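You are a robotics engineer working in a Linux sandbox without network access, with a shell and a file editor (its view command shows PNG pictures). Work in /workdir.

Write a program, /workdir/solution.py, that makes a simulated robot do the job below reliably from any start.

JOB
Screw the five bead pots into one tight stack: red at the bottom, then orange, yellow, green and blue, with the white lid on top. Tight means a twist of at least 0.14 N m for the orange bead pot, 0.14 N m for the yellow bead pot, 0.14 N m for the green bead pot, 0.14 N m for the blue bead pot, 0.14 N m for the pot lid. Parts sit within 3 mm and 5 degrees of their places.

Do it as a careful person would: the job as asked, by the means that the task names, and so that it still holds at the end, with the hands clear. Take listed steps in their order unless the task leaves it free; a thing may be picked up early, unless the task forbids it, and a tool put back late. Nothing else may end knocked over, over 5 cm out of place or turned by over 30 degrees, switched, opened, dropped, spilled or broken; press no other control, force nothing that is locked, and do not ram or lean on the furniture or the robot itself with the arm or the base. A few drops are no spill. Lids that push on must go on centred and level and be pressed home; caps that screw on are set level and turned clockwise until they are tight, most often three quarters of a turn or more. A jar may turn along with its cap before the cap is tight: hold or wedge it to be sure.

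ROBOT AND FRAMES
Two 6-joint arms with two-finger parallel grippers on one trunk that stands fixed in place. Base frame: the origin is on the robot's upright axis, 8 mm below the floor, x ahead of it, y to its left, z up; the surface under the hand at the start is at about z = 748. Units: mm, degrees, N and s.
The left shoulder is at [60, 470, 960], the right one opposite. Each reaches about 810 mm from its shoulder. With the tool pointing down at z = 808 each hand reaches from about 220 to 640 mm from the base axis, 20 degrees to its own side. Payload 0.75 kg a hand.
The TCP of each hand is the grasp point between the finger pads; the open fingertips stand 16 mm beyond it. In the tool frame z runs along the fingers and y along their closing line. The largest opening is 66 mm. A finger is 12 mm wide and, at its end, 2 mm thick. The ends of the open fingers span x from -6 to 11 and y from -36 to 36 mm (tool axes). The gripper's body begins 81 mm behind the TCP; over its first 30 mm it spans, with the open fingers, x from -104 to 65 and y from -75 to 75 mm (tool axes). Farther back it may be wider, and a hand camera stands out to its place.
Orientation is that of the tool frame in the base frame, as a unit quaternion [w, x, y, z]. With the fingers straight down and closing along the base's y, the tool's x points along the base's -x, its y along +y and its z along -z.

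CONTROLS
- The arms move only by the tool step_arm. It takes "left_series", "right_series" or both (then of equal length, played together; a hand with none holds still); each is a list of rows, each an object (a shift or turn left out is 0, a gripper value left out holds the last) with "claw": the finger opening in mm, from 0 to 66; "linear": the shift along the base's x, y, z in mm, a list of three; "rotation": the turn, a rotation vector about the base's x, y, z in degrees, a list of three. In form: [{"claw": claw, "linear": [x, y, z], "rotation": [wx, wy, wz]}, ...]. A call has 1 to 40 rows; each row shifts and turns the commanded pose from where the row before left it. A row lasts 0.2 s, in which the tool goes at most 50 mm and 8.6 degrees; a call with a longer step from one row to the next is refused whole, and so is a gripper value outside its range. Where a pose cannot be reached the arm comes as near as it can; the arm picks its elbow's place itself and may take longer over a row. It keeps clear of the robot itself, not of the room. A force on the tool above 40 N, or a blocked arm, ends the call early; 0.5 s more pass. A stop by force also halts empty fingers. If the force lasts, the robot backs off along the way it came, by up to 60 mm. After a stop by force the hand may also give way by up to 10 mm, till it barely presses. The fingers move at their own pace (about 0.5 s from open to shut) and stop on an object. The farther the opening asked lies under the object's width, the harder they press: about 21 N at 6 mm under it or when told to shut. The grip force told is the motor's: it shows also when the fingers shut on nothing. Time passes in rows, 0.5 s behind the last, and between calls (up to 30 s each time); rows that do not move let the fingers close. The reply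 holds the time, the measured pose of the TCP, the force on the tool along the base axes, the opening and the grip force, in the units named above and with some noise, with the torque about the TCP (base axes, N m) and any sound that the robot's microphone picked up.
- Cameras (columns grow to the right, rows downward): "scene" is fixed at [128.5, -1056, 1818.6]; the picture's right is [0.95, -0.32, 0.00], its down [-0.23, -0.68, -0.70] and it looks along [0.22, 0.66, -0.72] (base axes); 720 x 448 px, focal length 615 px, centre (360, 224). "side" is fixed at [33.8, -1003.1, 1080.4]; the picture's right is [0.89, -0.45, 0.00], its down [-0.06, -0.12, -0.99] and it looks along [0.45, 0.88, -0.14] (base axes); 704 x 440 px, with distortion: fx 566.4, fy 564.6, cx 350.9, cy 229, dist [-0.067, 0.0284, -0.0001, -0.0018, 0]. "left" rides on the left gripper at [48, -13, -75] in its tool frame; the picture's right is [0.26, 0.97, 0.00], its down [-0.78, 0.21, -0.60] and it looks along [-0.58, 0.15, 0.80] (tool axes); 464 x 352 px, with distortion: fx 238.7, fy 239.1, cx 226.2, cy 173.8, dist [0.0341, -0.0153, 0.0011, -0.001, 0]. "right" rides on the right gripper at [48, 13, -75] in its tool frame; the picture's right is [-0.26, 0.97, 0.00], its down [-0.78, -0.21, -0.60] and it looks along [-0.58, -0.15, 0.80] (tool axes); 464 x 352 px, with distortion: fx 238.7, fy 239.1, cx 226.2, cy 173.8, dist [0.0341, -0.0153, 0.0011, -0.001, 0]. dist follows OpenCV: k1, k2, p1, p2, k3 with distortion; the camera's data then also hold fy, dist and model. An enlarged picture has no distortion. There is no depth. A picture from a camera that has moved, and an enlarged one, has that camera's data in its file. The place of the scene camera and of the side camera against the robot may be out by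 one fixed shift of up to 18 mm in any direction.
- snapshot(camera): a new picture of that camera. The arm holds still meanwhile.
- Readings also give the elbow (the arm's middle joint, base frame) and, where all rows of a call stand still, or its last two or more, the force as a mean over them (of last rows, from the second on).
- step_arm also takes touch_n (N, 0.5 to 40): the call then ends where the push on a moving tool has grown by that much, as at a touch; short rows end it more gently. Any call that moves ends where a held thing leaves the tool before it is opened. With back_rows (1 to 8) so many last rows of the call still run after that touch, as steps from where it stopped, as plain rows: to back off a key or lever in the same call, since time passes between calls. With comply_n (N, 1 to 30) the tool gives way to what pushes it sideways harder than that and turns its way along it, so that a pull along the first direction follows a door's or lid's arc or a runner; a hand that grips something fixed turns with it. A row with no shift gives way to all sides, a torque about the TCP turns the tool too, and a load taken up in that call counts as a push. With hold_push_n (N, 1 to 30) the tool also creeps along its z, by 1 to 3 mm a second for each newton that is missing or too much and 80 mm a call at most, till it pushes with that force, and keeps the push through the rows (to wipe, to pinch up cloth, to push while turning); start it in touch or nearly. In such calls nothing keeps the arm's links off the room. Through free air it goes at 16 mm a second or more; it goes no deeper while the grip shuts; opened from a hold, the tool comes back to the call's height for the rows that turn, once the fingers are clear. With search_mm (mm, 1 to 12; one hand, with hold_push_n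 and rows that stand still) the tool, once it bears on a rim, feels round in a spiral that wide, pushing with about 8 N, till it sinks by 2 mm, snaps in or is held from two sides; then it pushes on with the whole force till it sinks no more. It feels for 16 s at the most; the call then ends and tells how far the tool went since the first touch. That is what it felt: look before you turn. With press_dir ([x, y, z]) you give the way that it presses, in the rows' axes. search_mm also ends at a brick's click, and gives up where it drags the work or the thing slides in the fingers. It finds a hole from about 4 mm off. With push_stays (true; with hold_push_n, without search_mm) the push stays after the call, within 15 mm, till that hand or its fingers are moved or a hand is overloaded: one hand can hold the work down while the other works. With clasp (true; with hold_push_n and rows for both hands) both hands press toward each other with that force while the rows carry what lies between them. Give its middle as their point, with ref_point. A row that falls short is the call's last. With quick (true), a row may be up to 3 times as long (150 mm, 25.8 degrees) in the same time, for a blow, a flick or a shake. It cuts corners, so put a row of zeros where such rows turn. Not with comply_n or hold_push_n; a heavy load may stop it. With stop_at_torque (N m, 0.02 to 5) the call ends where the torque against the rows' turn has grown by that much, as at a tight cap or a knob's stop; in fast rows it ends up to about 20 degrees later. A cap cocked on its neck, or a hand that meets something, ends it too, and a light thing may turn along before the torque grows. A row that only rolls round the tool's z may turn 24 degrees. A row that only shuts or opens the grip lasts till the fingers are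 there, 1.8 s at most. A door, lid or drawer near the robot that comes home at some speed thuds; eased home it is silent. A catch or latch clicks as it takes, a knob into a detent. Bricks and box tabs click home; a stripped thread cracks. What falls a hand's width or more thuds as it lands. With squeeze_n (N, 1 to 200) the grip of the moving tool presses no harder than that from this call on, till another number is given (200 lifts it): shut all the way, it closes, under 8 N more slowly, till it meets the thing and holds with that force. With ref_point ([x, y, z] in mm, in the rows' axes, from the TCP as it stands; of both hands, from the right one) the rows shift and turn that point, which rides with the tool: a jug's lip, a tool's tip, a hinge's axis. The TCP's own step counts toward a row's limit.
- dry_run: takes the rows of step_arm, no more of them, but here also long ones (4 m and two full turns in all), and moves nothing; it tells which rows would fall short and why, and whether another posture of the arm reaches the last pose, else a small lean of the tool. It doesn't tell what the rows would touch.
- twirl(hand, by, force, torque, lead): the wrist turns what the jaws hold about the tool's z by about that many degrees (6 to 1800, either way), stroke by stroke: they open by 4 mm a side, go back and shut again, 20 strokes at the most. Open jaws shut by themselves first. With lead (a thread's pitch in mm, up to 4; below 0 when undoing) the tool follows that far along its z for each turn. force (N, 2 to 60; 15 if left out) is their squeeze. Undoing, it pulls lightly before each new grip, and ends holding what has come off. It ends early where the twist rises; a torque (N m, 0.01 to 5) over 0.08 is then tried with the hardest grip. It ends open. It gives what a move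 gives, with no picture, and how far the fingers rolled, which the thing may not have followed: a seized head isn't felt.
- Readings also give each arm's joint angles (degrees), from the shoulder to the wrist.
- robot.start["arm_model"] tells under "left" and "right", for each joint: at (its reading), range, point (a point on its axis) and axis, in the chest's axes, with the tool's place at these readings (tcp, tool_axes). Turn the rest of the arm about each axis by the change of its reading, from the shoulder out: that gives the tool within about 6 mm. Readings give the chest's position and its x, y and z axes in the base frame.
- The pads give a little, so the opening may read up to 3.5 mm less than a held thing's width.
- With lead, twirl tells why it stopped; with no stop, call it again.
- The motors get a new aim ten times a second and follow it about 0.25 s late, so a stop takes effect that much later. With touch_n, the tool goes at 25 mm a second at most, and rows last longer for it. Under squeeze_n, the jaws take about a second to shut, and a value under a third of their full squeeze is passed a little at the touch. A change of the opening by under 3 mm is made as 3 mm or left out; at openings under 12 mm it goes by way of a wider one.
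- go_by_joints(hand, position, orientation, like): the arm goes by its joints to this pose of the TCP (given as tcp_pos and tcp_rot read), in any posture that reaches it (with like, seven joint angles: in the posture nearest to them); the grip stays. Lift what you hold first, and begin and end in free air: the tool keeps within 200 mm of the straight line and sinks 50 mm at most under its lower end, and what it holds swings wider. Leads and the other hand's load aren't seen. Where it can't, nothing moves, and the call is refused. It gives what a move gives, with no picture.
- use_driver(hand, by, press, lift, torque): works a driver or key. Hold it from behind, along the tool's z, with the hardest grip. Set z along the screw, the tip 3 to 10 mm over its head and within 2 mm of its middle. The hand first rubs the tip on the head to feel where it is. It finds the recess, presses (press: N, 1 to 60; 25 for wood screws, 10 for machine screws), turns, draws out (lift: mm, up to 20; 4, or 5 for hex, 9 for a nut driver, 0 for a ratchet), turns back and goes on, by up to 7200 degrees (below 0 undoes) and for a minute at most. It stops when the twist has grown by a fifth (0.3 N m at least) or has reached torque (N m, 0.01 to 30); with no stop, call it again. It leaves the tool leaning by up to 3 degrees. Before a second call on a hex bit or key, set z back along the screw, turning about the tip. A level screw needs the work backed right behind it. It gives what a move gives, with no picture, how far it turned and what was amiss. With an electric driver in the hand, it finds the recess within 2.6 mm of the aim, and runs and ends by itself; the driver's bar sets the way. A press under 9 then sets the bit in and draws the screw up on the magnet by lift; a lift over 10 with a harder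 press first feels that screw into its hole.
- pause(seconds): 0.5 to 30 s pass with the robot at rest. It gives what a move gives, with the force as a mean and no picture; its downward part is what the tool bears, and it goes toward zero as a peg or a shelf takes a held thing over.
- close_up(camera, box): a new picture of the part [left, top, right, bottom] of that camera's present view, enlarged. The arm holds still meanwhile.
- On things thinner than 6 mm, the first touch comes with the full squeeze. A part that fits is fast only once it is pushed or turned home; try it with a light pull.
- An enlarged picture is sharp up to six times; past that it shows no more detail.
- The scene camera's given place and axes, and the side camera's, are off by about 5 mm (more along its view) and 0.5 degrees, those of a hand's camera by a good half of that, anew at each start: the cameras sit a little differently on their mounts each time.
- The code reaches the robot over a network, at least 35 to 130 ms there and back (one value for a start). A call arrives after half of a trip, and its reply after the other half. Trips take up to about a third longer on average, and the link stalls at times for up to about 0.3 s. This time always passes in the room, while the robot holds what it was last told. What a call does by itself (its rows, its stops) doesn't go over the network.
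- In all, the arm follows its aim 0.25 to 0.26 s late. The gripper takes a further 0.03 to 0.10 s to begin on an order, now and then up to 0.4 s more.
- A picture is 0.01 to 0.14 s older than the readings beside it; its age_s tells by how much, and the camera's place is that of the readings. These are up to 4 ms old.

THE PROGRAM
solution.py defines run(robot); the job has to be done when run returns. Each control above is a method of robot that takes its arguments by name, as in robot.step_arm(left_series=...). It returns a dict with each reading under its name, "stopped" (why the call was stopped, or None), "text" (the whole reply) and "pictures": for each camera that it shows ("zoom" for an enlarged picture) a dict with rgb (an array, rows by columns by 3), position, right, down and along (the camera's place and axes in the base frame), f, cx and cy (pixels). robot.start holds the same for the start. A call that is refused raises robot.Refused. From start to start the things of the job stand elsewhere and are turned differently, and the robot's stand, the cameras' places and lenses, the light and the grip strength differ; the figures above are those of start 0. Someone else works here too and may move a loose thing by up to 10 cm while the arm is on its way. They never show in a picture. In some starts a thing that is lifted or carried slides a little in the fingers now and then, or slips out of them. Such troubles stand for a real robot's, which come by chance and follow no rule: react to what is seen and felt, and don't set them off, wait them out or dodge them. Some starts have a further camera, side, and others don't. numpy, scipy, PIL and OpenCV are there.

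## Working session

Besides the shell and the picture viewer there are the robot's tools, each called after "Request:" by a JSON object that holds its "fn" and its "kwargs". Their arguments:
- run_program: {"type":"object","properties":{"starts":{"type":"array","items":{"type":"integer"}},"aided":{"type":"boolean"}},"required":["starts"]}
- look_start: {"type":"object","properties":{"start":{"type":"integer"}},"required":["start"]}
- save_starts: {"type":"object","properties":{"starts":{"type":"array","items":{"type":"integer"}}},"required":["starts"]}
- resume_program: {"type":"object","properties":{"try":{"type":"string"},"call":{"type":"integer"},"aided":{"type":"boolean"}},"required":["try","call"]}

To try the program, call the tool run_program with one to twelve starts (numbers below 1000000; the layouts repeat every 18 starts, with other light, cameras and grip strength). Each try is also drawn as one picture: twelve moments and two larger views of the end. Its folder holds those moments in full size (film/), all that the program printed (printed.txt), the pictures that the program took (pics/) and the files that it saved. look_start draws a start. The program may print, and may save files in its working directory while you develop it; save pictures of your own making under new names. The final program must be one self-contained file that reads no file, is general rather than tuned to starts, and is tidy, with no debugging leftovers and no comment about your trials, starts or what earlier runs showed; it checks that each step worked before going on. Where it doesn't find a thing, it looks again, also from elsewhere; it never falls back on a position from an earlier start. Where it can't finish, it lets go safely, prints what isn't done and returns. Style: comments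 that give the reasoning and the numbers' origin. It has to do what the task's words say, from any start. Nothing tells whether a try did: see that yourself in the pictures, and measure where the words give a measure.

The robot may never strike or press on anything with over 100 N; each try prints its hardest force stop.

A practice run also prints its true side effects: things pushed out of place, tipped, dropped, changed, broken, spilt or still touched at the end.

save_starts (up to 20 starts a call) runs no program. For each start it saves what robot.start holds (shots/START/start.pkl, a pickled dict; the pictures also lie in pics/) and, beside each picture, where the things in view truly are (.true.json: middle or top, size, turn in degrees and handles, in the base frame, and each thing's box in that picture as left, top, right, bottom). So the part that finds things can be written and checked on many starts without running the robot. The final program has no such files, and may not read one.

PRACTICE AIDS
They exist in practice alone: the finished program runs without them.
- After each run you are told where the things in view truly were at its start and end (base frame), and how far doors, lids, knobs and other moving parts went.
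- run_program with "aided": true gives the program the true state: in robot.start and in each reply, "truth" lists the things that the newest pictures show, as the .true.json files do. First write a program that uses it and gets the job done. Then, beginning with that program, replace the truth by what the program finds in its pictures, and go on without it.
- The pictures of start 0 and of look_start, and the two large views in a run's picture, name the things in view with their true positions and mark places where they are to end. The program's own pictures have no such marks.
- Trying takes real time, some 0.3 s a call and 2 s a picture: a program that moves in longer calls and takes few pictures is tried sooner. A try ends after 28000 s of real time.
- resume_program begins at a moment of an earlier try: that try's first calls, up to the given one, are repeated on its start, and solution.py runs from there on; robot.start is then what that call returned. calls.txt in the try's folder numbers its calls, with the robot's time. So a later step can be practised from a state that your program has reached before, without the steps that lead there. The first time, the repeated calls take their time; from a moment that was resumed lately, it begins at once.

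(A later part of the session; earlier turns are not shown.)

```bash
cd /workdir && cat solution.py | sed -n 1,420p
```

```text
"""Screw five bead pots and their lid into one tight stack.

1. The hands lie millimetres and degrees from their readings, and a thread catches only within
   2 mm. So each arm first calibrates itself on the edge of the board's felt, seen from eight sides.
2. The red pot is stood on the table where both hands reach it from straight above.
3. Each further part is found by its colour, gripped, seen in the fingers, set level on the stack,
   seen to be centred, and screwed down clockwise while the hand presses the stack on the table.
4. The table's friction cannot prove a thread tight. So at last the other hand holds the red pot
   and the lid is turned to its stop: that twist passes through all five threads.

A step that fails raises Trouble; the hand is then emptied, and the part is looked for afresh.
Units are mm, degrees, N and N m. Places are in the board's frame unless said otherwise: origin in
the middle of the felt, x away from the robot, z up. A part's "foot" is the middle of its underside.
"""
import copy
import itertools

import cv2
import numpy as np
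from scipy.ndimage import gaussian_filter1d, uniform_filter1d
from scipy.optimize import differential_evolution, least_squares
from scipy.spatial.transform import Rotation

X, Y, Z = np.eye(3)
TOOL_DOWN = np.diag([-1.0, 1.0, -1.0])
OPEN = 66  # the fingers' largest opening

POTS = ("red", "orange", "yellow", "green", "blue")
PARTS = POTS + ("lid",)

# The kit's own measures: the parts' outer sizes, and finer ones read from enlarged pictures.
RADIUS = 25.0  # of pots and lid
POT_HEIGHT, LID_HEIGHT = 34.0, 12.0
BAND_HEIGHT = 10.0  # of the coloured ring round a pot's foot
STOREY = 28.2  # from foot to foot when screwed home
FELT_HALF = np.array([102.0, 272.0])
RIM_WIDTH = BOARD_HEIGHT = 8.0  # of the wood that shows round the felt


class Trouble(Exception):
    """A step did not work out."""


def name(part):
    return "lid" if part == "lid" else f"{part} pot"


def height_of(part):
    return LID_HEIGHT if part == "lid" else POT_HEIGHT


def wrap(degrees):
    """The same angle between -180 and 180."""
    return (degrees + 180) % 360 - 180


def turn(axis, degrees):
    """Matrix of a turn about a unit axis."""
    return Rotation.from_rotvec(np.multiply(axis, degrees), degrees=True).as_matrix()


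def flat_distance(a, b):
    return float(np.hypot(a[0] - b[0], a[1] - b[1]))


def unit(vectors):
    return vectors / np.linalg.norm(vectors, axis=-1, keepdims=True)


# --------------------------------------------------------------------------------------------- the arms

class Link:
    """The robot's controls, keeping the newest readings."""

    def __init__(self, robot):
        self.robot = robot
        self.now = dict(robot.start)

    def call(self, control, **arguments):
        try:
            reply = getattr(self.robot, control)(**arguments)
        except self.robot.Refused as refusal:
            raise Trouble(f"{control} was refused: {refusal}") from None
        self.now.update(reply)
        return reply


class Chain:
    """An arm's kinematics as its motors tell them: base frame, six angles in degrees."""

    USED = [0, 1, 3, 4, 5, 6]  # the third of the seven listed joints is fixed

    def __init__(self, start, hand):
        model = start["arm_model"][hand]
        chest, axes = np.array(start["chest position"]), np.array(start["chest axes"])
        self.at = np.array(model["at"])[self.USED]
        self.limits = np.array(model["range"])[self.USED]
        self.points = chest + np.array(model["point"])[self.USED] @ axes
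        self.axes = np.array(model["axis"])[self.USED] @ axes
        self.axes /= np.linalg.norm(self.axes, axis=1, keepdims=True)
        self.tcp = chest + np.array(model["tcp"]) @ axes
        self.tool = Rotation.from_matrix((np.array(model["tool_axes"]) @ axes).T).as_matrix()

    def forward(self, q):
        """Position and axes of the tool, and the Jacobian (per radian)."""
        rotation, shift = np.eye(3), np.zeros(3)
        axes, points = [], []
        for axis, point, step in zip(self.axes, self.points, turn(self.axes, (q - self.at)[:, None])):
            axes.append(rotation @ axis)
            points.append(rotation @ point + shift)
            shift = shift + rotation @ (point - step @ point)
            rotation = rotation @ step
        position = rotation @ self.tcp + shift
        jacobian = np.hstack([np.cross(axes, position - np.array(points)), axes]).T
        return position, rotation @ self.tool, jacobian

    def inverse(self, position, axes, q):
        """Angles near q that give this pose, and how far they miss it (mm)."""
        weight = np.array([1, 1, 1, 200, 200, 200])  # a radian counts as the hand's length
        for _ in range(60):
            p, r, jacobian = self.forward(q)
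            miss = np.r_[position - p, Rotation.from_matrix(axes @ r.T).as_rotvec()] * weight
            if np.linalg.norm(miss) < 1e-3:
                break
            j = jacobian * weight[:, None]
            step = np.linalg.solve(j.T @ j + 4 * np.eye(6), j.T @ miss)  # damped, for poses out of reach
            q = q + np.degrees(step) * min(1, 0.3 / np.abs(step).max())
        return q, np.linalg.norm(miss)


class Errors:
    """What separates an arm's readings from the truth, and where it finds the board."""

    # Expected sizes: offsets of the five joints after the waist (deg; the waist's merges with the
    # board's place), bending of the shoulder under weight (deg), shift of the hand (mm), turn of
    # the camera on its mount (deg); then the board's x, y, z and yaw, which are all but free.
    SPREAD = np.array([1, 1, 3, 3, 3, 1.5, 0.4, 0.4, 0.4, 0.3, 0.3, 0.3, 1e6, 1e6, 1e6, 1e6])

    def __init__(self, values, mount_shift=(0, 0, 0)):
        self.values = values
        self.mount_shift, self.mount_turn = np.array(mount_shift), turn(values[9:12], 1)
        self.board, self.board_axes = values[12:15], turn(Z, values[15])

    def offsets(self, q):
        """True angles less read ones. The weight's lever is counted from a middling posture."""
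        upper, fore = np.sin(np.radians([q[1], q[1] + q[2]]))
        offsets = np.r_[0, self.values[:5]]
        offsets[1] += self.values[5] * (upper + 0.7 * fore - 1.2)
        return offsets

    def to_board(self, position):
        return (position - self.board) @ self.board_axes

    def to_base(self, position):
        return self.board + self.board_axes @ position

    def tool_pose(self, chain, q):
        """The tool's true position and axes in the board frame."""
        position, axes, _ = chain.forward(q + self.offsets(q))
        return self.to_board(position + axes @ self.values[6:9]), self.board_axes.T @ axes


class Arm:
    """Moves one arm by its true pose in the board frame.

    A stance is (x, y, z, twist, lean): the TCP, the hand's clockwise turn seen from above (0 with
    its camera toward the shoulder) and how far the fingers lean away from the camera's side. The
    fingers always close along a level line.

    The joints are soft and stick, so each is aimed past its goal by its sag and its friction.
    """

    # The robot's own figures, from how far the joints' readings trail their commands.
    FRICTION = np.array([0.28, 0.7, 0.35, 0.05, 0.08, 0.3])  # a joint stops this short (deg)
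    STIFFNESS = np.array([43, 265, 227, 10.4, 37.1, 10.4])  # of the joints (N m per radian)
    CLOSE_ENOUGH = np.array([0.06, 0.07, 0.1, 0.2, 0.2, 0.3])  # each about 0.6 mm at the TCP

    def __init__(self, link, hand):
        self.link, self.hand = link, hand
        self.side = 1 if hand == "left" else -1
        self.chain = Chain(link.robot.start, hand)
        self.roll_sign = np.sign(self.chain.axes[5] @ self.chain.tool[:, 2])
        self.errors = Errors(np.zeros(len(Errors.SPREAD)))
        self.friction = np.tile(self.FRICTION, (3, 1))  # learnt as it goes; row 1 forward, row -1 back
        self.aim = None  # the joint angles last commanded
        self.stance = None
        self.whole_view = None  # the last picture that was not enlarged
        self.idle = 0  # the torque that the last joint's friction alone shows

    def read(self, reading):
        return np.array(self.link.now[f"{self.hand}_{reading}"], float)

    def angles(self):
        """The joint angles, refined by the TCP's reading, which is told more finely."""
        axes = Rotation.from_quat(self.read("tcp_rot"), scalar_first=True).as_matrix()
        return self.chain.inverse(self.read("tcp_pos"), axes, self.read("joint angles")[Chain.USED])[0]

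    def pose(self):
        return self.errors.tool_pose(self.chain, self.angles())

    def shoulder(self):
        return self.errors.to_board(self.chain.points[1])

    def heading(self, position):
        """Direction from the shoulder to a place (deg)."""
        out = position[:2] - self.shoulder()[:2]
        return np.degrees(np.arctan2(out[1], out[0]))

    def twist_toward(self, position, direction):
        """The twist at which the camera looks in a direction (deg from x), as far as the wrist allows."""
        return np.clip(wrap(self.heading(position) - direction), -160, 160)

    def park(self):
        """A place high up before the shoulder, out of the other arm's way."""
        return self.errors.to_board(np.array([280, 400 * self.side, 980]))

    def axes_at(self, stance):
        return turn(Z, self.heading(stance) - stance[3]) @ turn(Y, -stance[4]) @ TOOL_DOWN

    def solve(self, stance, spare=0):
        """The angles to be read in a stance, or None unless it is in reach with `spare` degrees left over."""
        position = self.errors.to_base(stance[:3])
        if np.hypot(*position[:2]) < 240:  # the arm would meet the trunk
            return None
        out = position - self.chain.points[1]
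        waist = np.degrees(np.arctan2(out[1], out[0])) * self.chain.axes[0, 2]
        pitch = 70 - stance[4] if stance[4] < 50 else -35  # a hand lying nearly flat bends the wrist back
        seed = np.array([waist, 35, 145 - stance[4] - pitch, 0, pitch, self.roll_sign * stance[3]])
        q, miss = self.chain.inverse(position, self.errors.board_axes @ self.axes_at(stance), seed)
        q = q - self.errors.offsets(q - self.errors.offsets(q))  # from true angles back to read ones
        inside = np.minimum(q - self.chain.limits[:, 0], self.chain.limits[:, 1] - q).min() > 2 + spare
        return q if miss < 0.1 and inside and q[2] > 15 + 4 * spare else None  # a straight elbow is singular

    def within_reach(self, stance):
        """This stance, if need be drawn toward the parking place until the arm reaches it."""
        for part in np.arange(0, 1, 0.02):
            nearer = np.r_[stance[:2] + part * (self.park()[:2] - stance[:2]), stance[2:]]
            if self.solve(nearer, 2) is not None:
                break
        return nearer

    @staticmethod
    def sag(q):
        """What shoulder and elbow must be told in addition to bear the arm's weight (deg)."""
        return np.array([0, -0.5 - 1.25 * np.sin(np.radians(q[1])), -0.35, 0, 0, 0])

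    def jump(self, aim):
        """Command these angles by go_by_joints, the one control that sets the aim absolutely."""
        position, axes, _ = self.chain.forward(aim)
        self.link.call("go_by_joints", hand=self.hand, position=position.tolist(),
                       orientation=Rotation.from_matrix(axes).as_quat(scalar_first=True).tolist(),
                       like=np.insert(aim, 2, 0).tolist())
        self.aim = aim

    def leap(self, aim, splits=3):
        """Jump to distant angles. Where the robot finds no way, it is asked for the way in parts."""
        try:
            self.jump(aim)
        except Trouble:
            if not splits:
                raise
            self.leap(0.6 * self.angles() + 0.4 * aim, splits - 1)
            self.leap(aim, splits - 1)

    def swing(self, position, twist, lean):
        """Go to a stance by the joints, which can change the wrist's posture. For free air only."""
        stance = np.r_[position, twist, lean].astype(float)
        q = self.solve(stance)
        if q is None:
            raise Trouble(f"the {self.hand} hand cannot reach {np.round(stance)}")
        self.leap(q + self.sag(q))
        self.stance = stance

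    def take_stance(self):
        """Adopt the stance that the arm is in."""
        position, axes = self.pose()
        ahead = np.cross(axes[:, 1], Z)
        twist = self.heading(position) - np.degrees(np.arctan2(ahead[1], ahead[0]))
        self.stance = np.r_[position, wrap(twist), np.degrees(np.arcsin(axes[:, 2] @ ahead))]

    def drive(self, aims):
        """Command a series of joint angles, one a row."""
        poses = [self.chain.forward(q)[:2] for q in [self.aim, *aims]]
        rows = [{"linear": (p1 - p0).tolist(),
                 "rotation": Rotation.from_matrix(r1 @ r0.T).as_rotvec(degrees=True).tolist()}
                for (p0, r0), (p1, r1) in zip(poses, poses[1:])]
        try:
            for first in range(0, len(rows), 40):  # the most that a call takes
                reply = self.link.call("step_arm", **{f"{self.hand}_series": rows[first:first + 40]})
                if reply["stopped"] or "out of reach" in reply["text"]:
                    self.aim = self.angles()  # a stop leaves the robot's aim where the arm is
                    raise Trouble(f"the {self.hand} arm: {reply['stopped'] or 'out of reach'}")
                self.aim = aims[first:first + 40][-1]
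        except Trouble:
            self.take_stance()
            raise

    def follow(self, path):
        """Make the joints pass through these angles, leading each by its friction."""
        start = last = self.angles()
        way, aims, joints = np.zeros(6, int), [], range(6)
        for q in path:
            moves = np.abs(q - last) > self.CLOSE_ENOUGH
            way[moves] = np.sign(q - last)[moves]
            lead = way * self.friction[way, joints]
            if not aims:  # take up the slack first
                aims.append(np.r_[(start + self.sag(start) + lead)[:3], self.aim[3:]])
            last = np.where(moves, q, last)
            aims.append(q + self.sag(q) + lead)
        self.drive(aims)
        # Short moves are the ones that must end well, so the leads are learnt from them.
        short = np.abs(last - start) < 1.5
        self.friction[way, joints] += 0.3 * short * way * np.clip(q - self.angles(), -0.3, 0.3)
        self.friction = np.clip(self.friction, 0.3 * self.FRICTION, 2 * self.FRICTION)
        # Left with its whole lead a joint would creep on at the next tremor. The jump also mends
        # the robot's own aim, which fast rows leave a few millimetres off.
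        self.rest_at(self.aim - 0.7 * lead)

    def rest_at(self, aim):
        """Set an aim close by: absolutely if the robot allows it there, else by a row."""
        try:
            self.jump(aim)
        except Trouble:
            self.drive([aim])

    def move(self, position, twist=None, lean=None, step=25.0):
        """Go straight to a stance, at most `step` mm a row, easing in and out."""
        goal = np.r_[position, self.stance[3] if twist is None else twist,
                     self.stance[4] if lean is None else lean]
        way = goal - self.stance
        length, angle = np.linalg.norm(way[:3]), np.hypot(*way[3:])
        # 8 degrees a row at most, of which the waist's swing takes up to one for every 4 mm.
        parts = np.linspace(0, 1, int(1.5 * max(length / step, (angle + length / 4) / 8)) + 3)[1:]
        path = [self.solve(self.stance + way * t * t * (3 - 2 * t)) for t in parts]
        if any(q is None for q in path):
            raise Trouble(f"the {self.hand} hand cannot reach {np.round(goal)}")
        self.stance = goal
        self.follow(path)

    def settle(self, position, step=4.0):
        """Move, and again until the miss is down to the wrist's tremor of about 1 mm."""
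        for attempt in range(8):
            self.move(position, step=step)
            miss = position - self.pose()[0]
            if attempt and np.linalg.norm(miss) > 6:  # more than sticking joints explain
                raise Trouble(f"something is in the {self.hand} hand's way")
            if np.hypot(*miss[:2]) < 1.2 and abs(miss[2]) < 1.0:
                break

    def press_lead(self, q, force):
        """By how much the aims must lead the joints to press straight down, with no sideways push."""
        return np.degrees(-force * self.chain.forward(q)[2][2] / 1000 / self.STIFFNESS)

    def press(self, force):
        """Bear down where the hand is now; a force of 0 relaxes the arm."""
        q = self.angles()
        self.drive(list(np.linspace(self.aim, q + self.sag(q) + self.press_lead(q, force), 6)[1:]))
        if force > 5:
            # The arm gives under the load and bends the wrist, which would drag the stack along.
            q = self.angles()
            missing = np.clip(force - self.read("ft_force")[2], -10, 10)
            self.drive([np.r_[(self.aim + self.press_lead(q, missing))[:3], (q + self.press_lead(q, force))[3:]]])
        self.stance[:3] = self.pose()[0]

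    def roll(self, degrees):
        """Turn the last joint alone, clockwise seen from above, 15 degrees a row."""
        goal = self.aim + np.r_[np.zeros(5), self.roll_sign * degrees]
        self.stance[3] += degrees
        self.drive(list(np.linspace(self.aim, goal, int(abs(degrees) / 15) + 2)[1:]))

    def torques(self, count=5):
        """The twist against a clockwise turn, and the bending moment. Means, as a reading scatters by 0.03 N m."""
        readings = []
        for _ in range(count):
            self.link.call("pause", seconds=0.5)
            readings.append(self.read("moment"))
        moment = np.mean(readings, axis=0)
        return moment[2] - self.idle, np.hypot(*moment[:2])

    def grip(self, opening):
        self.link.call("step_arm", **{f"{self.hand}_series": [{"claw": opening}]})

    def holds(self):
        """Whether the fingers have stopped on something as wide as a part."""
        return abs(self.read("gripper_width") - 2 * RADIUS) < 8

    def look(self, box=None):
        """A picture of the hand's camera, or an enlarged part of it."""
        if box is None:
            picture = self.link.call("snapshot", camera=self.hand)["pictures"][self.hand]
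        else:
            picture = self.link.call("close_up", camera=self.hand, box=box)["pictures"]["zoom"]
        view = View(picture, self.chain, self.angles(), self.errors)
        if box is None:
            self.whole_view = view
        return view

    def zoom(self, *feet):
        """An enlarged picture of parts that stand at these places, with 7 mm to spare round them."""
        view = copy.copy(self.whole_view)
        view.q = self.angles()
        view.place(self.errors)
        pixels = view.project(np.concatenate([foot + 32 * spokes(X, 165, 12) + z * Z
                                              for foot in feet for z in (0, STOREY)]))
        low, high = np.maximum(pixels.min(0), 0), np.minimum(pixels.max(0), view.size)
        size = view.size // 8 * np.clip(np.ceil(8 * np.max((high - low) / view.size)), 3, 7)
        corner = np.clip((low + high - size) // 2, 0, view.size - size)
        return self.look([int(v) for v in (*corner, *(corner + size))])


# ------------------------------------------------------------------------------------------ the cameras

class View:
    """A hand camera's picture together with the camera's true place in the board frame."""

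    def __init__(self, picture, chain, q, errors):
        self.rgb = np.asarray(picture["rgb"], np.float32)
        self.size = np.array(self.rgb.shape[1::-1])
        self.focal = np.array([picture["f"], picture.get("fy", picture["f"])])
        self.centre = np.array([picture["cx"], picture["cy"]]) - 0.5  # to pixel middles
```

```bash
cd /workdir && sed -n 420,900p solution.py
```

```text
        self.centre = np.array([picture["cx"], picture["cy"]]) - 0.5  # to pixel middles
        self.distortion = picture.get("dist", np.zeros(5))
        self.chain, self.q = chain, q
        tcp, tool, _ = chain.forward(q)
        axes = Rotation.from_matrix(np.transpose([picture[k] for k in ("right", "down", "along")]))
        self.mount = (np.array(picture["position"]) - tcp) @ tool, tool.T @ axes.as_matrix()
        self.place(errors)

    def place(self, errors):
        """Work out where hand and camera truly were, given the arm's errors."""
        self.tcp, self.tool = errors.tool_pose(self.chain, self.q)
        self.position = self.tcp + self.tool @ (self.mount[0] + errors.mount_shift)
        self.axes = self.tool @ errors.mount_turn @ self.mount[1]

    def lens(self, points):
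        """Pixels of points given in the camera's own axes."""
        depth = np.maximum(points[..., 2], 1)
        x, y = points[..., 0] / depth, points[..., 1] / depth
        k1, k2, p1, p2, k3 = self.distortion
        r2 = np.minimum(x * x + y * y, 2.5)  # the polynomial holds only within the picture
        gain = 1 + r2 * (k1 + r2 * (k2 + r2 * k3))
        return self.centre + self.focal * np.stack([x * gain + 2 * p1 * x * y + p2 * (r2 + 2 * x * x),
                                                    y * gain + 2 * p2 * x * y + p1 * (r2 + 2 * y * y)], -1)

    def project(self, points):
        return self.lens((points - self.position) @ self.axes)

    def shows(self, pixels):
        return np.all((pixels > 2) & (pixels < self.size - 3), axis=-1)


def sample(image, pixels):
    """An image's values at an array of pixels with two or more leading axes."""
    grid = pixels.reshape(-1, pixels.shape[-2], 2).astype(np.float32)
    values = cv2.remap(image, grid, None, cv2.INTER_LINEAR, borderMode=cv2.BORDER_REPLICATE)
    return values.reshape(pixels.shape[:-1] + image.shape[2:])


def match(view, image, points, across, reach):
    """Shift an outline until it lies on an image's edges.

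    A grey image is to be higher at points + across than at points - across, a coloured one just
    different; pixels that are NaN do not count. The rows of `reach` span the shifts to try, on a
    grid that is refined down to 0.1 mm. Gives the best shift and each point's contrast there.
    """
    image = cv2.GaussianBlur(image, (0, 0), 0.8)
    grid = np.stack(np.meshgrid(*[np.linspace(-1, 1, 13)] * len(reach)), -1).reshape(-1, len(reach)) @ reach
    spacing = np.linalg.norm(reach[0]) / 6
    length = np.linalg.norm(across, axis=1, keepdims=True)
    shift = np.zeros(3)
    while True:
        at = view.project(points + (shift + grid)[:, None])
        wide = across * np.maximum(1, spacing / length)  # so that no edge slips through the grid
        side = view.project(points + shift + wide) - view.project(points + shift)
        contrasts = np.nan_to_num([sample(image, at + k * side) - sample(image, at - k * side)
                                   for k in (0.3, 0.6, 1)])
        if image.ndim == 3:
            contrasts = np.linalg.norm(contrasts, axis=-1)
        # asinh lets many fair edges outweigh a few very strong ones.
        best = np.arcsinh(contrasts / (0.03 if image.ndim == 3 else 0.15)).sum((0, 2)).argmax()
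        shift = shift + grid[best]
        if spacing < 0.1:
            return shift, contrasts[-1, best]
        grid, spacing = grid / 3, spacing / 3


# ------------------------------------------------------------------------------------------ calibration

def felt_outline():
    """Points every 8 mm along the felt's edge, and their outward normals."""
    points, normals = [], []
    for across, along in ((X, Y), (Y, X)):
        half = FELT_HALF @ along[:2] - 10
        for normal in (across, -across):
            for t in np.arange(-half, half + 1, 8):
                points.append(normal * (FELT_HALF @ across[:2]) + along * t)
                normals.append(normal)
    return np.array(points), np.array(normals)


OUTLINE, OUTWARD = felt_outline()


def spot_board(view):
    """Find the board in an uncalibrated view: its pose, and a function from its points to pixels."""
    # The wooden rim is a strip under 15 pixels wide with a fifth more red to blue than beside it.
    light = np.log(cv2.GaussianBlur(view.rgb, (0, 0), 1) + 10)
    warmth = cv2.morphologyEx(light[..., 0] - light[..., 2], cv2.MORPH_TOPHAT, np.ones((15, 15)))
    distance = cv2.distanceTransform(np.uint8(warmth < 0.2), cv2.DIST_L2, 3)
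    rim = OUTLINE[::2] + OUTWARD[::2] * RIM_WIDTH / 2

    def pixels(points, trials):
        in_base = points @ turn(Z, -trials[:, 3:4]) + trials[:, None, :3]
        camera = turn(trials[:, 4:] @ [X, Y], 1) @ view.axes
        return view.lens((in_base - view.position) @ camera)

    def misfit(trials):
        """Distance to the nearest wood; capped, as the fingers hide some of the rim."""
        at = pixels(rim, trials.T)
        return np.where(view.shows(at), np.sqrt(np.minimum(sample(distance, at), 25)), 5).mean(1)

    # The board's x, y, z and yaw: anywhere ahead within both arms' reach. Then the camera's tilt.
    bounds = [(400, 640), (-130, 130), (715, 785), (-20, 20), (-8, 8), (-8, 8)]
    best = min((differential_evolution(misfit, bounds, popsize=30, maxiter=150, seed=seed, polish=False,
                                       vectorized=True, updating="deferred") for seed in range(3)),
               key=lambda result: result.fun)
    return best.x[:4], lambda points: pixels(points.reshape(-1, 3), best.x[None]).reshape(*points.shape[:-1], 2)


def rim_edges(view, project, reach):
    """Where felt meets wood, within `reach` mm of where `project` expects it.

    Gives the numbers of the outline's points that were found, their pixels and the edge's normals.
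    """
    steps = np.arange(-reach - 14, reach + 22, 0.5)
    pixels = project(OUTLINE[:, None] + OUTWARD[:, None] * steps[:, None])
    profiles = sample(cv2.GaussianBlur(view.rgb, (0, 0), 0.7), pixels)
    light = uniform_filter1d(np.log(profiles + 6), 9, axis=1)
    red, warmth = light[..., 0], light[..., 0] - light[..., 2]
    at = np.flatnonzero(np.abs(steps) <= reach)
    inner, felt, wood, table = at - 18, at - 9, at + 8, at + 36  # in half millimetres
    # Wood is warmer than felt and table, and brighter than felt, though less so than a finger's edge.
    rise = red[:, wood] - red[:, felt]
    likely = (view.shows(pixels[:, inner]) & view.shows(pixels[:, table]) & (rise > 0.12) & (rise < 1)
              & (np.abs(red[:, felt] - red[:, inner]) < 0.3) & (red[:, table] > red[:, felt] - 0.3))
    score = likely * np.minimum(warmth[:, wood] - warmth[:, felt], 1.5 * (warmth[:, wood] - warmth[:, table]))
    found = np.flatnonzero(score.max(1) > 0.2)
    # The edge itself is where red rises most steeply; a parabola places it between the samples.
    slope = gaussian_filter1d(profiles[..., 0], 1.5, axis=1, order=1)
    offsets = []
    for n in found:
        first = at[score[n].argmax()] - 6
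        peak = first + slope[n, first:first + 12].argmax()
        a, b, c = slope[n, peak - 1:peak + 2]
        offsets.append(steps[peak] + np.clip(0.25 * (a - c) / min(a - 2 * b + c, -1e-6), -0.5, 0.5))
    points = OUTLINE[found] + OUTWARD[found] * np.reshape(offsets, (-1, 1))
    along = project(points + np.cross(OUTWARD[found], Z)) - project(points)
    return found, project(points), unit(along)[:, ::-1] * [-1, 1]


def fit_errors(views, edges, errors):
    """The errors that best explain the rim in all views, and each edge point's miss in pixels."""
    def misses(values):
        trial = Errors(values, errors.mount_shift)
        for view in views:
            view.place(trial)
        return np.concatenate([((view.project(OUTLINE[found]) - pixels) * normals).sum(1)
                               for view, (found, pixels, normals) in zip(views, edges)])

    values = least_squares(lambda v: np.r_[misses(v), v / Errors.SPREAD], errors.values,
                           loss="soft_l1", f_scale=0.5, x_scale="jac", max_nfev=40).x
    return Errors(values, errors.mount_shift), np.abs(misses(values))


# A fingertip's outline as the hand's camera sees it (tool frame, y from the pad): upper edge, end
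# and lower edge, each with its two ends and the direction that leads off the finger.
FINGER_EDGES = np.array([[[8.99, 2.8, 14], [11.28, 8.36, 2], [0.7, 0, 0.7]],
                         [[7.2, 0.03, 15.84], [0, -0.07, 15.61], [0, -1, 0]],
                         [[-2.08, 0.22, 13], [-6.74, 1.53, 0], [0, -1, 0]]])


def camera_shift(view, opening):
    """The camera's shift on its mount, from where it sees the black fingertips, and the fit's quality."""
    part = np.linspace(0, 1, 12)[:, None]
    points = np.concatenate([a + (b - a) * part for a, b, _ in FINGER_EDGES]) + Y * opening / 2
    across = 0.5 * np.repeat(FINGER_EDGES[:, 2], len(part), axis=0)
    points, across = (np.concatenate([v, v * [1, -1, 1]]) @ view.tool.T for v in (points, across))
    shift, contrast = match(view, np.log(view.rgb.mean(2) + 40), view.tcp + points, across, 8 * view.tool.T)
    return -shift @ view.tool, np.mean(contrast > 0.1)


# Stances for calibration, for the left hand (the right one mirrors them): x, y, z, the direction in
# which the camera looks, lean. Much roll and some lean tell the wrist's offsets apart.
SURVEY = [(-35, 300, 220, -90, 0), (-55, 220, 230, -30, 0), (-85, 130, 180, 40, 0), (-85, 100, 180, -170, 0),
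          (-95, 40, 180, -45, 20), (-175, 0, 190, -50, 0), (-175, 0, 130, 50, 0), (-185, 200, 250, 0, 0)]


def calibrate(arm, shift):
    """Learn the arm's errors and the board's place, from viewpoints shifted by `shift` mm outward."""
    arm.errors = Errors(np.zeros(len(Errors.SPREAD)))  # until the board is found, its frame is the base frame
    arm.take_stance()
    arm.move(arm.park(), 0, 0, step=35)
    arm.roll(20)  # in free air, the way that screwing goes
    arm.idle += arm.torques(16)[0]

    def look_from(x, y, z, direction, lean):
        position = np.array([x, (y + shift) * arm.side, z])
        twist = arm.twist_toward(position, direction * arm.side)
        arm.move(arm.within_reach(np.r_[position, twist, lean])[:3], twist, lean, step=35)
        return arm.look()

    arm.grip(49)  # as on a pot; the box below then holds both fingertips
    arm.move(arm.stance[:3] + abs(shift) * X, shift)
    mount_shift, quality = camera_shift(arm.look([116, 40, 348, 216]), arm.read("gripper_width"))
    arm.grip(OPEN)
    if quality < 0.7:
        raise Trouble(f"the {arm.hand} camera does not show the fingers")
    views = [look_from(480, 310, 980, -90, 0)]  # across all that lies ahead of the robot
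    board, project = spot_board(views[0])
    edges = [rim_edges(views[0], project, 8)]
    if len(edges[0][0]) < 50:  # a good quarter of the outline's points
        raise Trouble(f"the {arm.hand} camera does not show the board")
    arm.errors, _ = fit_errors(views, edges, Errors(np.r_[np.zeros(12), board], mount_shift))
    arm.take_stance()
    for viewpoint in SURVEY[1:]:  # each fit tells where to look for the rim in the next view
        views.append(look_from(*viewpoint))
        edges.append(rim_edges(views[-1], views[-1].project, 20))
        arm.errors, _ = fit_errors(views, edges, arm.errors)
    edges = [rim_edges(view, view.project, 4) for view in views]
    arm.errors, misses = fit_errors(views, edges, arm.errors)
    if len(misses) < 200 or np.mean(misses > 1) > 0.2:  # a true edge is good to a fraction of a pixel
        raise Trouble(f"the {arm.hand} camera's views of the board do not agree")
    return views


# ------------------------------------------------------------------------------------- seeing the parts

# Hue of each pot in the plane of `chroma` (deg).
HUE = {"red": -10, "orange": 18, "yellow": 52, "green": 152, "blue": -131}


def chroma(rgb):
    """Colour as a point in a plane where brightness drops out and a colour cast is a mere shift."""
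    return np.log(rgb + 8) @ np.float32([[1, 0], [-0.5, 0.866], [-0.5, -0.866]])


def likeness(view, part):
    """An image that is high on a part: its colour, or brightness for the white lid."""
    if part == "lid":
        return np.log(view.rgb.min(2) + 8)
    return chroma(view.rgb) @ np.float32(turn(Z, HUE[part])[:2, 0])


def spokes(toward, half_angle, count):
    """Level unit vectors fanned out to both sides of a direction."""
    angles = np.arctan2(toward[1], toward[0]) + np.radians(np.linspace(-half_angle, half_angle, count))
    return np.stack([np.cos(angles), np.sin(angles), np.zeros(count)], 1)


def near_side(eye):
    """Half the angle of a part's wall that shows from `eye` (deg)."""
    return np.degrees(np.arccos(RADIUS / max(np.hypot(*eye[:2]), 30)))


def band_outline(eye):
    """Lower edge, upper edge and sides of a pot's colour band, for `match`; all counted from its foot."""
    out = spokes(eye, 0.9 * near_side(eye), 24)
    sides = np.repeat(spokes(eye, near_side(eye), 2), 3, axis=0)
    heights = np.tile([2.5, 5, 7.5], 2)[:, None]
    return (np.concatenate([RADIUS * out, RADIUS * out + BAND_HEIGHT * Z, RADIUS * sides + heights * Z]),
            0.6 * np.concatenate([Z - out, out - Z, -sides]))


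def bead_outline(eye):
    """Far edge of the beads' top layer: a ring of 4.8 mm beads along the wall, 25 mm up."""
    out = spokes(-eye, 105, 48)
    middles = 19.25 * out + 25 * Z
    off = unit(np.cross(np.cross(Z, out), eye - middles))
    return middles + 2.4 * off, -1.8 * off


def lid_outline(eye):
    """The lid's silhouette: the far edge of its top, which is chamfered by 1 mm, and the near edge of its foot."""
    top, bottom = spokes(-eye, 180 - near_side(eye), 40), spokes(eye, 0.9 * near_side(eye), 24)
    return (np.concatenate([(RADIUS - 1) * top + LID_HEIGHT * Z, RADIUS * bottom]),
            -0.8 * np.concatenate([top, bottom]))


def locate(view, part, foot, reach, level=True, cover=None, share=0.6):
    """Where an upright part's foot is, within about `reach` mm of a guess; None if it is not there.

    With `level` the guess's height is taken as known. `cover` is the foot of a part above it,
    which leaves only its band in sight. `share` of the outline has to lie on edges.
    """
    eye = view.position - foot
    pieces = [lid_outline] if part == "lid" else [band_outline, bead_outline] if cover is None else [band_outline]
    points, across = (np.concatenate(v) for v in zip(*[piece(eye) for piece in pieces]))
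    beside = unit(np.cross(eye, Z))
    span = [X, Y] if level else [beside, np.cross(beside, unit(eye)), 1.5 * unit(eye)]
    # In the hand's shadow the white lid is as often darker than the pale table as lighter.
    image = np.dstack([likeness(view, part), 2 * chroma(view.rgb)]) if part == "lid" else likeness(view, part)
    if cover is not None:
        wall = np.concatenate([cover + RADIUS * spokes(X, 175, 36) + z * Z for z in (0, LID_HEIGHT)])
        hidden = cv2.convexHull(np.int32(view.project(wall)))
        image[cv2.fillConvexPoly(np.zeros(image.shape, np.uint8), hidden, 1) > 0] = np.nan
    shift, contrast = match(view, image, foot + points, across, reach * np.array(span))
    seen = view.shows(view.project(foot + shift + points))
    quality = np.mean(seen & (contrast > 0.08))  # a step of 8 % stands out of the cameras' grain
    return foot + shift if quality > (share if cover is None else 0.7 * share) else None


def grounded(places):
    """The points of the board or the table under these places."""
    on_board = np.all(np.abs(places[..., :2]) < FELT_HALF + RIM_WIDTH, axis=-1, keepdims=True)
    return np.concatenate([places[..., :2], np.where(on_board, 0, -BOARD_HEIGHT)], axis=-1)


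def blobs(view, part, height=0):
    """Round patches that may be this part, best first: (foot, hue against their surroundings).

    Each place is scored by how far a disc within the part's outline exceeds a ring outside it.
    """
    # From the robot's platform to just behind the board, short of the leaflet and its pictures.
    feet = np.stack(np.meshgrid(np.arange(-320, 140, 4.0), np.arange(-520, 520, 4.0), 0), -1).reshape(-1, 3)
    feet = grounded(feet) + height * Z
    middles = feet + Z * (LID_HEIGHT if part == "lid" else 16)
    seen = view.shows(view.project(middles))
    feet, middles = feet[seen], middles[seen, None]
    if not len(feet):
        return []
    circle = spokes(X, 165, 12)[None]
    if part != "lid":
        # A pot is about as high as wide, so it looks round from any side: face the circle to the camera.
        sight = unit(middles - view.position)
        level = unit(np.cross(sight, view.axes[:, 1]))
        circle = circle[..., :1] * level + circle[..., 1:2] * np.cross(sight, level)
    disc = view.project(middles + np.concatenate([8 * circle[:, ::2], (20 if part == "lid" else 17) * circle], 1))
    ring = view.project(middles + 35 * circle)
    image = cv2.GaussianBlur(likeness(view, part), (0, 0), 1)
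    # The lid has to stand out all round, or a patch of table between black fingers would pass for it.
    score = (np.percentile(sample(image, disc), 15, axis=1)
             - np.percentile(sample(image, ring), 100 if part == "lid" else 70, axis=1))
    colours = cv2.GaussianBlur(chroma(view.rgb), (0, 0), 1)
    found = []
    while score.max() > 0.1 and len(found) < 6:
        best = score.argmax()
        near = np.linalg.norm(feet - feet[best], axis=1) < 40
        a, b = np.median(sample(colours, disc[[best]])[0], 0) - np.median(sample(colours, ring[[best]])[0], 0)
        found.append((feet[near & (score > 0.7 * score[best])].mean(0), float(np.degrees(np.arctan2(b, a)))))
        score[near] = 0
    return found


def fit_pose(views, pot, guess):
    """Middle, tilt and direction of tilt of a fallen pot, within about 30 mm of a guess of its middle.

    Rays are cast at a trial pot; the best pose is the one whose band, underside and beads explain
    most of the colour in the views.
    """
    grid = np.stack(np.meshgrid(*[np.linspace(-60, 60, 48)] * 2), -1)
    bundles = []
    for view in views:
        sight = unit(guess - view.position)
        level = unit(np.cross(sight, view.axes[:, 1]))
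        points = guess + grid @ [level, np.cross(sight, level)]
        pixels = view.project(points)
        seen = view.shows(pixels)
        colour = sample(cv2.GaussianBlur(likeness(view, pot), (0, 0), 1), pixels)[seen]
        bundles.append((view.position, unit(points[seen] - view.position), colour - np.median(colour)))

    def axis_of(tilt, direction):
        return np.transpose([np.sin(tilt) * np.cos(direction), np.sin(tilt) * np.sin(direction), np.cos(tilt)])

    def crossings(eyes, axes, rays, radius):
        """Heights over the foot at which rays enter and leave an endless tube; NaN where they miss it."""
        eye_along, ray_along = (eyes * axes).sum(1, keepdims=True), axes @ rays.T
        a, b = 1.0001 - ray_along ** 2, eyes @ rays.T - eye_along * ray_along
        square = b * b - a * ((eyes * eyes).sum(1, keepdims=True) - eye_along ** 2 - radius ** 2)
        root = np.sqrt(np.where(square > 0, square, np.nan))
        return [POT_HEIGHT / 2 + eye_along + ray_along * (sign * root - b) / a for sign in (-1, 1)]

    def misfit(trials):
        axes, explained = axis_of(*trials[3:]), 0
        for eye, rays, colour in bundles:
            enter, leave = crossings(eye - trials[:3].T, axes, rays, RADIUS)
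            inner = crossings(eye - trials[:3].T, axes, rays, 21.5)  # the beads fill it from 8 to 27 mm up
            band = (enter > 0) & (enter < BAND_HEIGHT)
            beads = (np.minimum(*inner) < 27) & (np.maximum(*inner) > 8) & ~band
            underside = (enter < 0) & (leave > 0) & ~beads
            explained += sum(np.maximum(area @ colour, 0) ** 2 / (area.sum(1) + 1)
                             for area in (band, underside, beads))
        return -explained

    bounds = [*zip(guess[:2] - 30, guess[:2] + 30), (5, 32), (0, np.pi)]
    # A pot's two ends look much alike, so each quarter of the compass gets a search of its own.
    best = min((differential_evolution(misfit, bounds + [(first, first + 2)], popsize=10, maxiter=50, seed=0,
                                       polish=False, vectorized=True, updating="deferred")
                for first in np.arange(4) * np.pi / 2), key=lambda result: result.fun)
    return best.x[:3], *np.degrees(best.x[3:])


# ---------------------------------------------------------------------------------------------- the job

# Points on the open hand (tool frame) that must keep clear of the other parts: the backs of the
# fingers, which thicken by 0.45 mm a millimetre, the camera, and the front of the gripper's body.
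HAND_POINTS = np.array(
    [(x, side * (36 + 0.45 * (16 - z)), z)
     for z in (16, 0, -20, -45) for x in (0.35 * z - 7, 12) for side in (1, -1)]
    + [(60, y, -65) for y in (-25, 0, 25)]
    + [(x, y, -81) for x in (65, 20, -25, -65, -104) for y in (-75, -38, 0, 38, 75)])
PADS = 8 * Z  # the middle of the pads (tool frame)
HOVER = np.array([15, 0, -45])  # from a grip to where the camera shows the whole part (tool frame)
CARRY_HEIGHT = 12  # of a carried part's foot over the felt; from so low it would land upright
BESIDE = 165  # this far from the stack, the hand's body (130 mm to its corners) can turn freely
STROKE = 160  # a screwing stroke runs from minus to plus this twist; the last joint ends at 175 deg

# A thread takes one and a half turns. Over its last 30 deg the twist rises from next to nothing to
# about 0.23 N m, and there it stops hard. The table holds the stack with 0.01 N m per newton on it.
SEATED = 0.08  # a twist that tells that this last stretch has begun (N m)
LIGHT_PRESS = 9  # keeps the stack from turning along until then (N)
FIRM_PRESS = 0.6  # as a share of the grip's force; from about 0.8 on the fingers slide down a pot


class Job:
    """Keeps track of the parts and takes them through the steps."""

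    def __init__(self, robot):
        link = Link(robot)
        self.arms = [Arm(link, "left"), Arm(link, "right")]
        self.arm = None  # the one at work; the other is parked
        self.part = None  # what it holds
        self.held = None  # that part's foot in the tool frame
        self.refuge = None  # where that part can be stood
        self.feet = {}  # where each part was last seen
        self.hues = {}  # each part's hue in this light
        self.stack = []  # the parts that are in place
        self.site = None  # where the stack is to stand

    # ---- getting about

    def top(self):
        """The height of the stack's upper rim."""
        return self.feet[self.stack[-1]][2] + height_of(self.stack[-1]) if self.stack else 0

    def on_stack(self, foot):
        return bool(self.stack) and flat_distance(foot, self.feet["red"]) < RADIUS

    def room(self, points, part):
        """Least distance from these points to the other parts."""
        return min(np.maximum(np.linalg.norm(points[..., :2] - foot[:2], axis=-1) - RADIUS,
                              points[..., 2] - foot[2] - height_of(other)).min()
                   for other, foot in self.feet.items() if other != part)

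    def fits(self, arm, stance, part, need):
        """Whether the open hand has `need` mm of room in a stance, and reaches it from above."""
        return (self.room(stance[:3] + HAND_POINTS @ arm.axes_at(stance).T, part) > need
                and all(arm.solve(stance + [0, 0, z, 0, 0], 4) is not None for z in (0, 45)))

    def travel(self, position, twist, lean=0):
        """Take the empty hand to a stance, high over all parts."""
        arm, height = self.arm, self.top() + POT_HEIGHT + 30
        goal = np.r_[position, twist, lean]
        above = [arm.within_reach(np.r_[end[:2], max(end[2], height), end[3:]]) for end in (arm.stance, goal)]
        for stance in (*above, goal):
            if np.abs(stance - arm.stance).max() > 1:
                arm.move(stance[:3], *stance[3:], step=40)

    def use(self, arm):
        """Make this arm the one at work, parking the other."""
        if self.arm not in (arm, None):
            self.travel(self.arm.park(), 0)
        self.arm = arm

    # ---- finding things

    def prepare(self):
        """Calibrate both arms, tell the parts apart, and choose the stack's site."""
        for arm in self.arms:
            arm.swing(arm.park(), 0, 0)
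        for arm in self.arms:
            self.use(arm)
            for shift in (0, -40, 30):  # each new attempt looks from other places
                try:
                    for view in calibrate(arm, shift):
                        if not self.feet:
                            self.name_parts(view)
                    if self.feet or arm is self.arms[0]:
                        break
                except Trouble as trouble:
                    print(f"Looking again: {trouble}.")
            else:
                raise Trouble("the board with its six parts is not to be seen")
        # Both hands reach this place on the table pointing straight down, which on the board they do not.
        self.site = np.r_[self.arm.errors.to_board(340 * X)[:2], -BOARD_HEIGHT]
        self.site[0] = min(self.site[0], -FELT_HALF[0] - RIM_WIDTH - 2.4 * RADIUS)

    def name_parts(self, view):
        """Name the parts in a view that shows all. Hues shift, so red, orange and yellow go by their order."""
        warm = [blob for blob in blobs(view, "orange") if -60 < blob[1] < 90][:3]
        others = [[blob for blob in blobs(view, part) if part == "lid" or abs(wrap(blob[1] - HUE[part])) < 35][:1]
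                  for part in PARTS[3:]]
```

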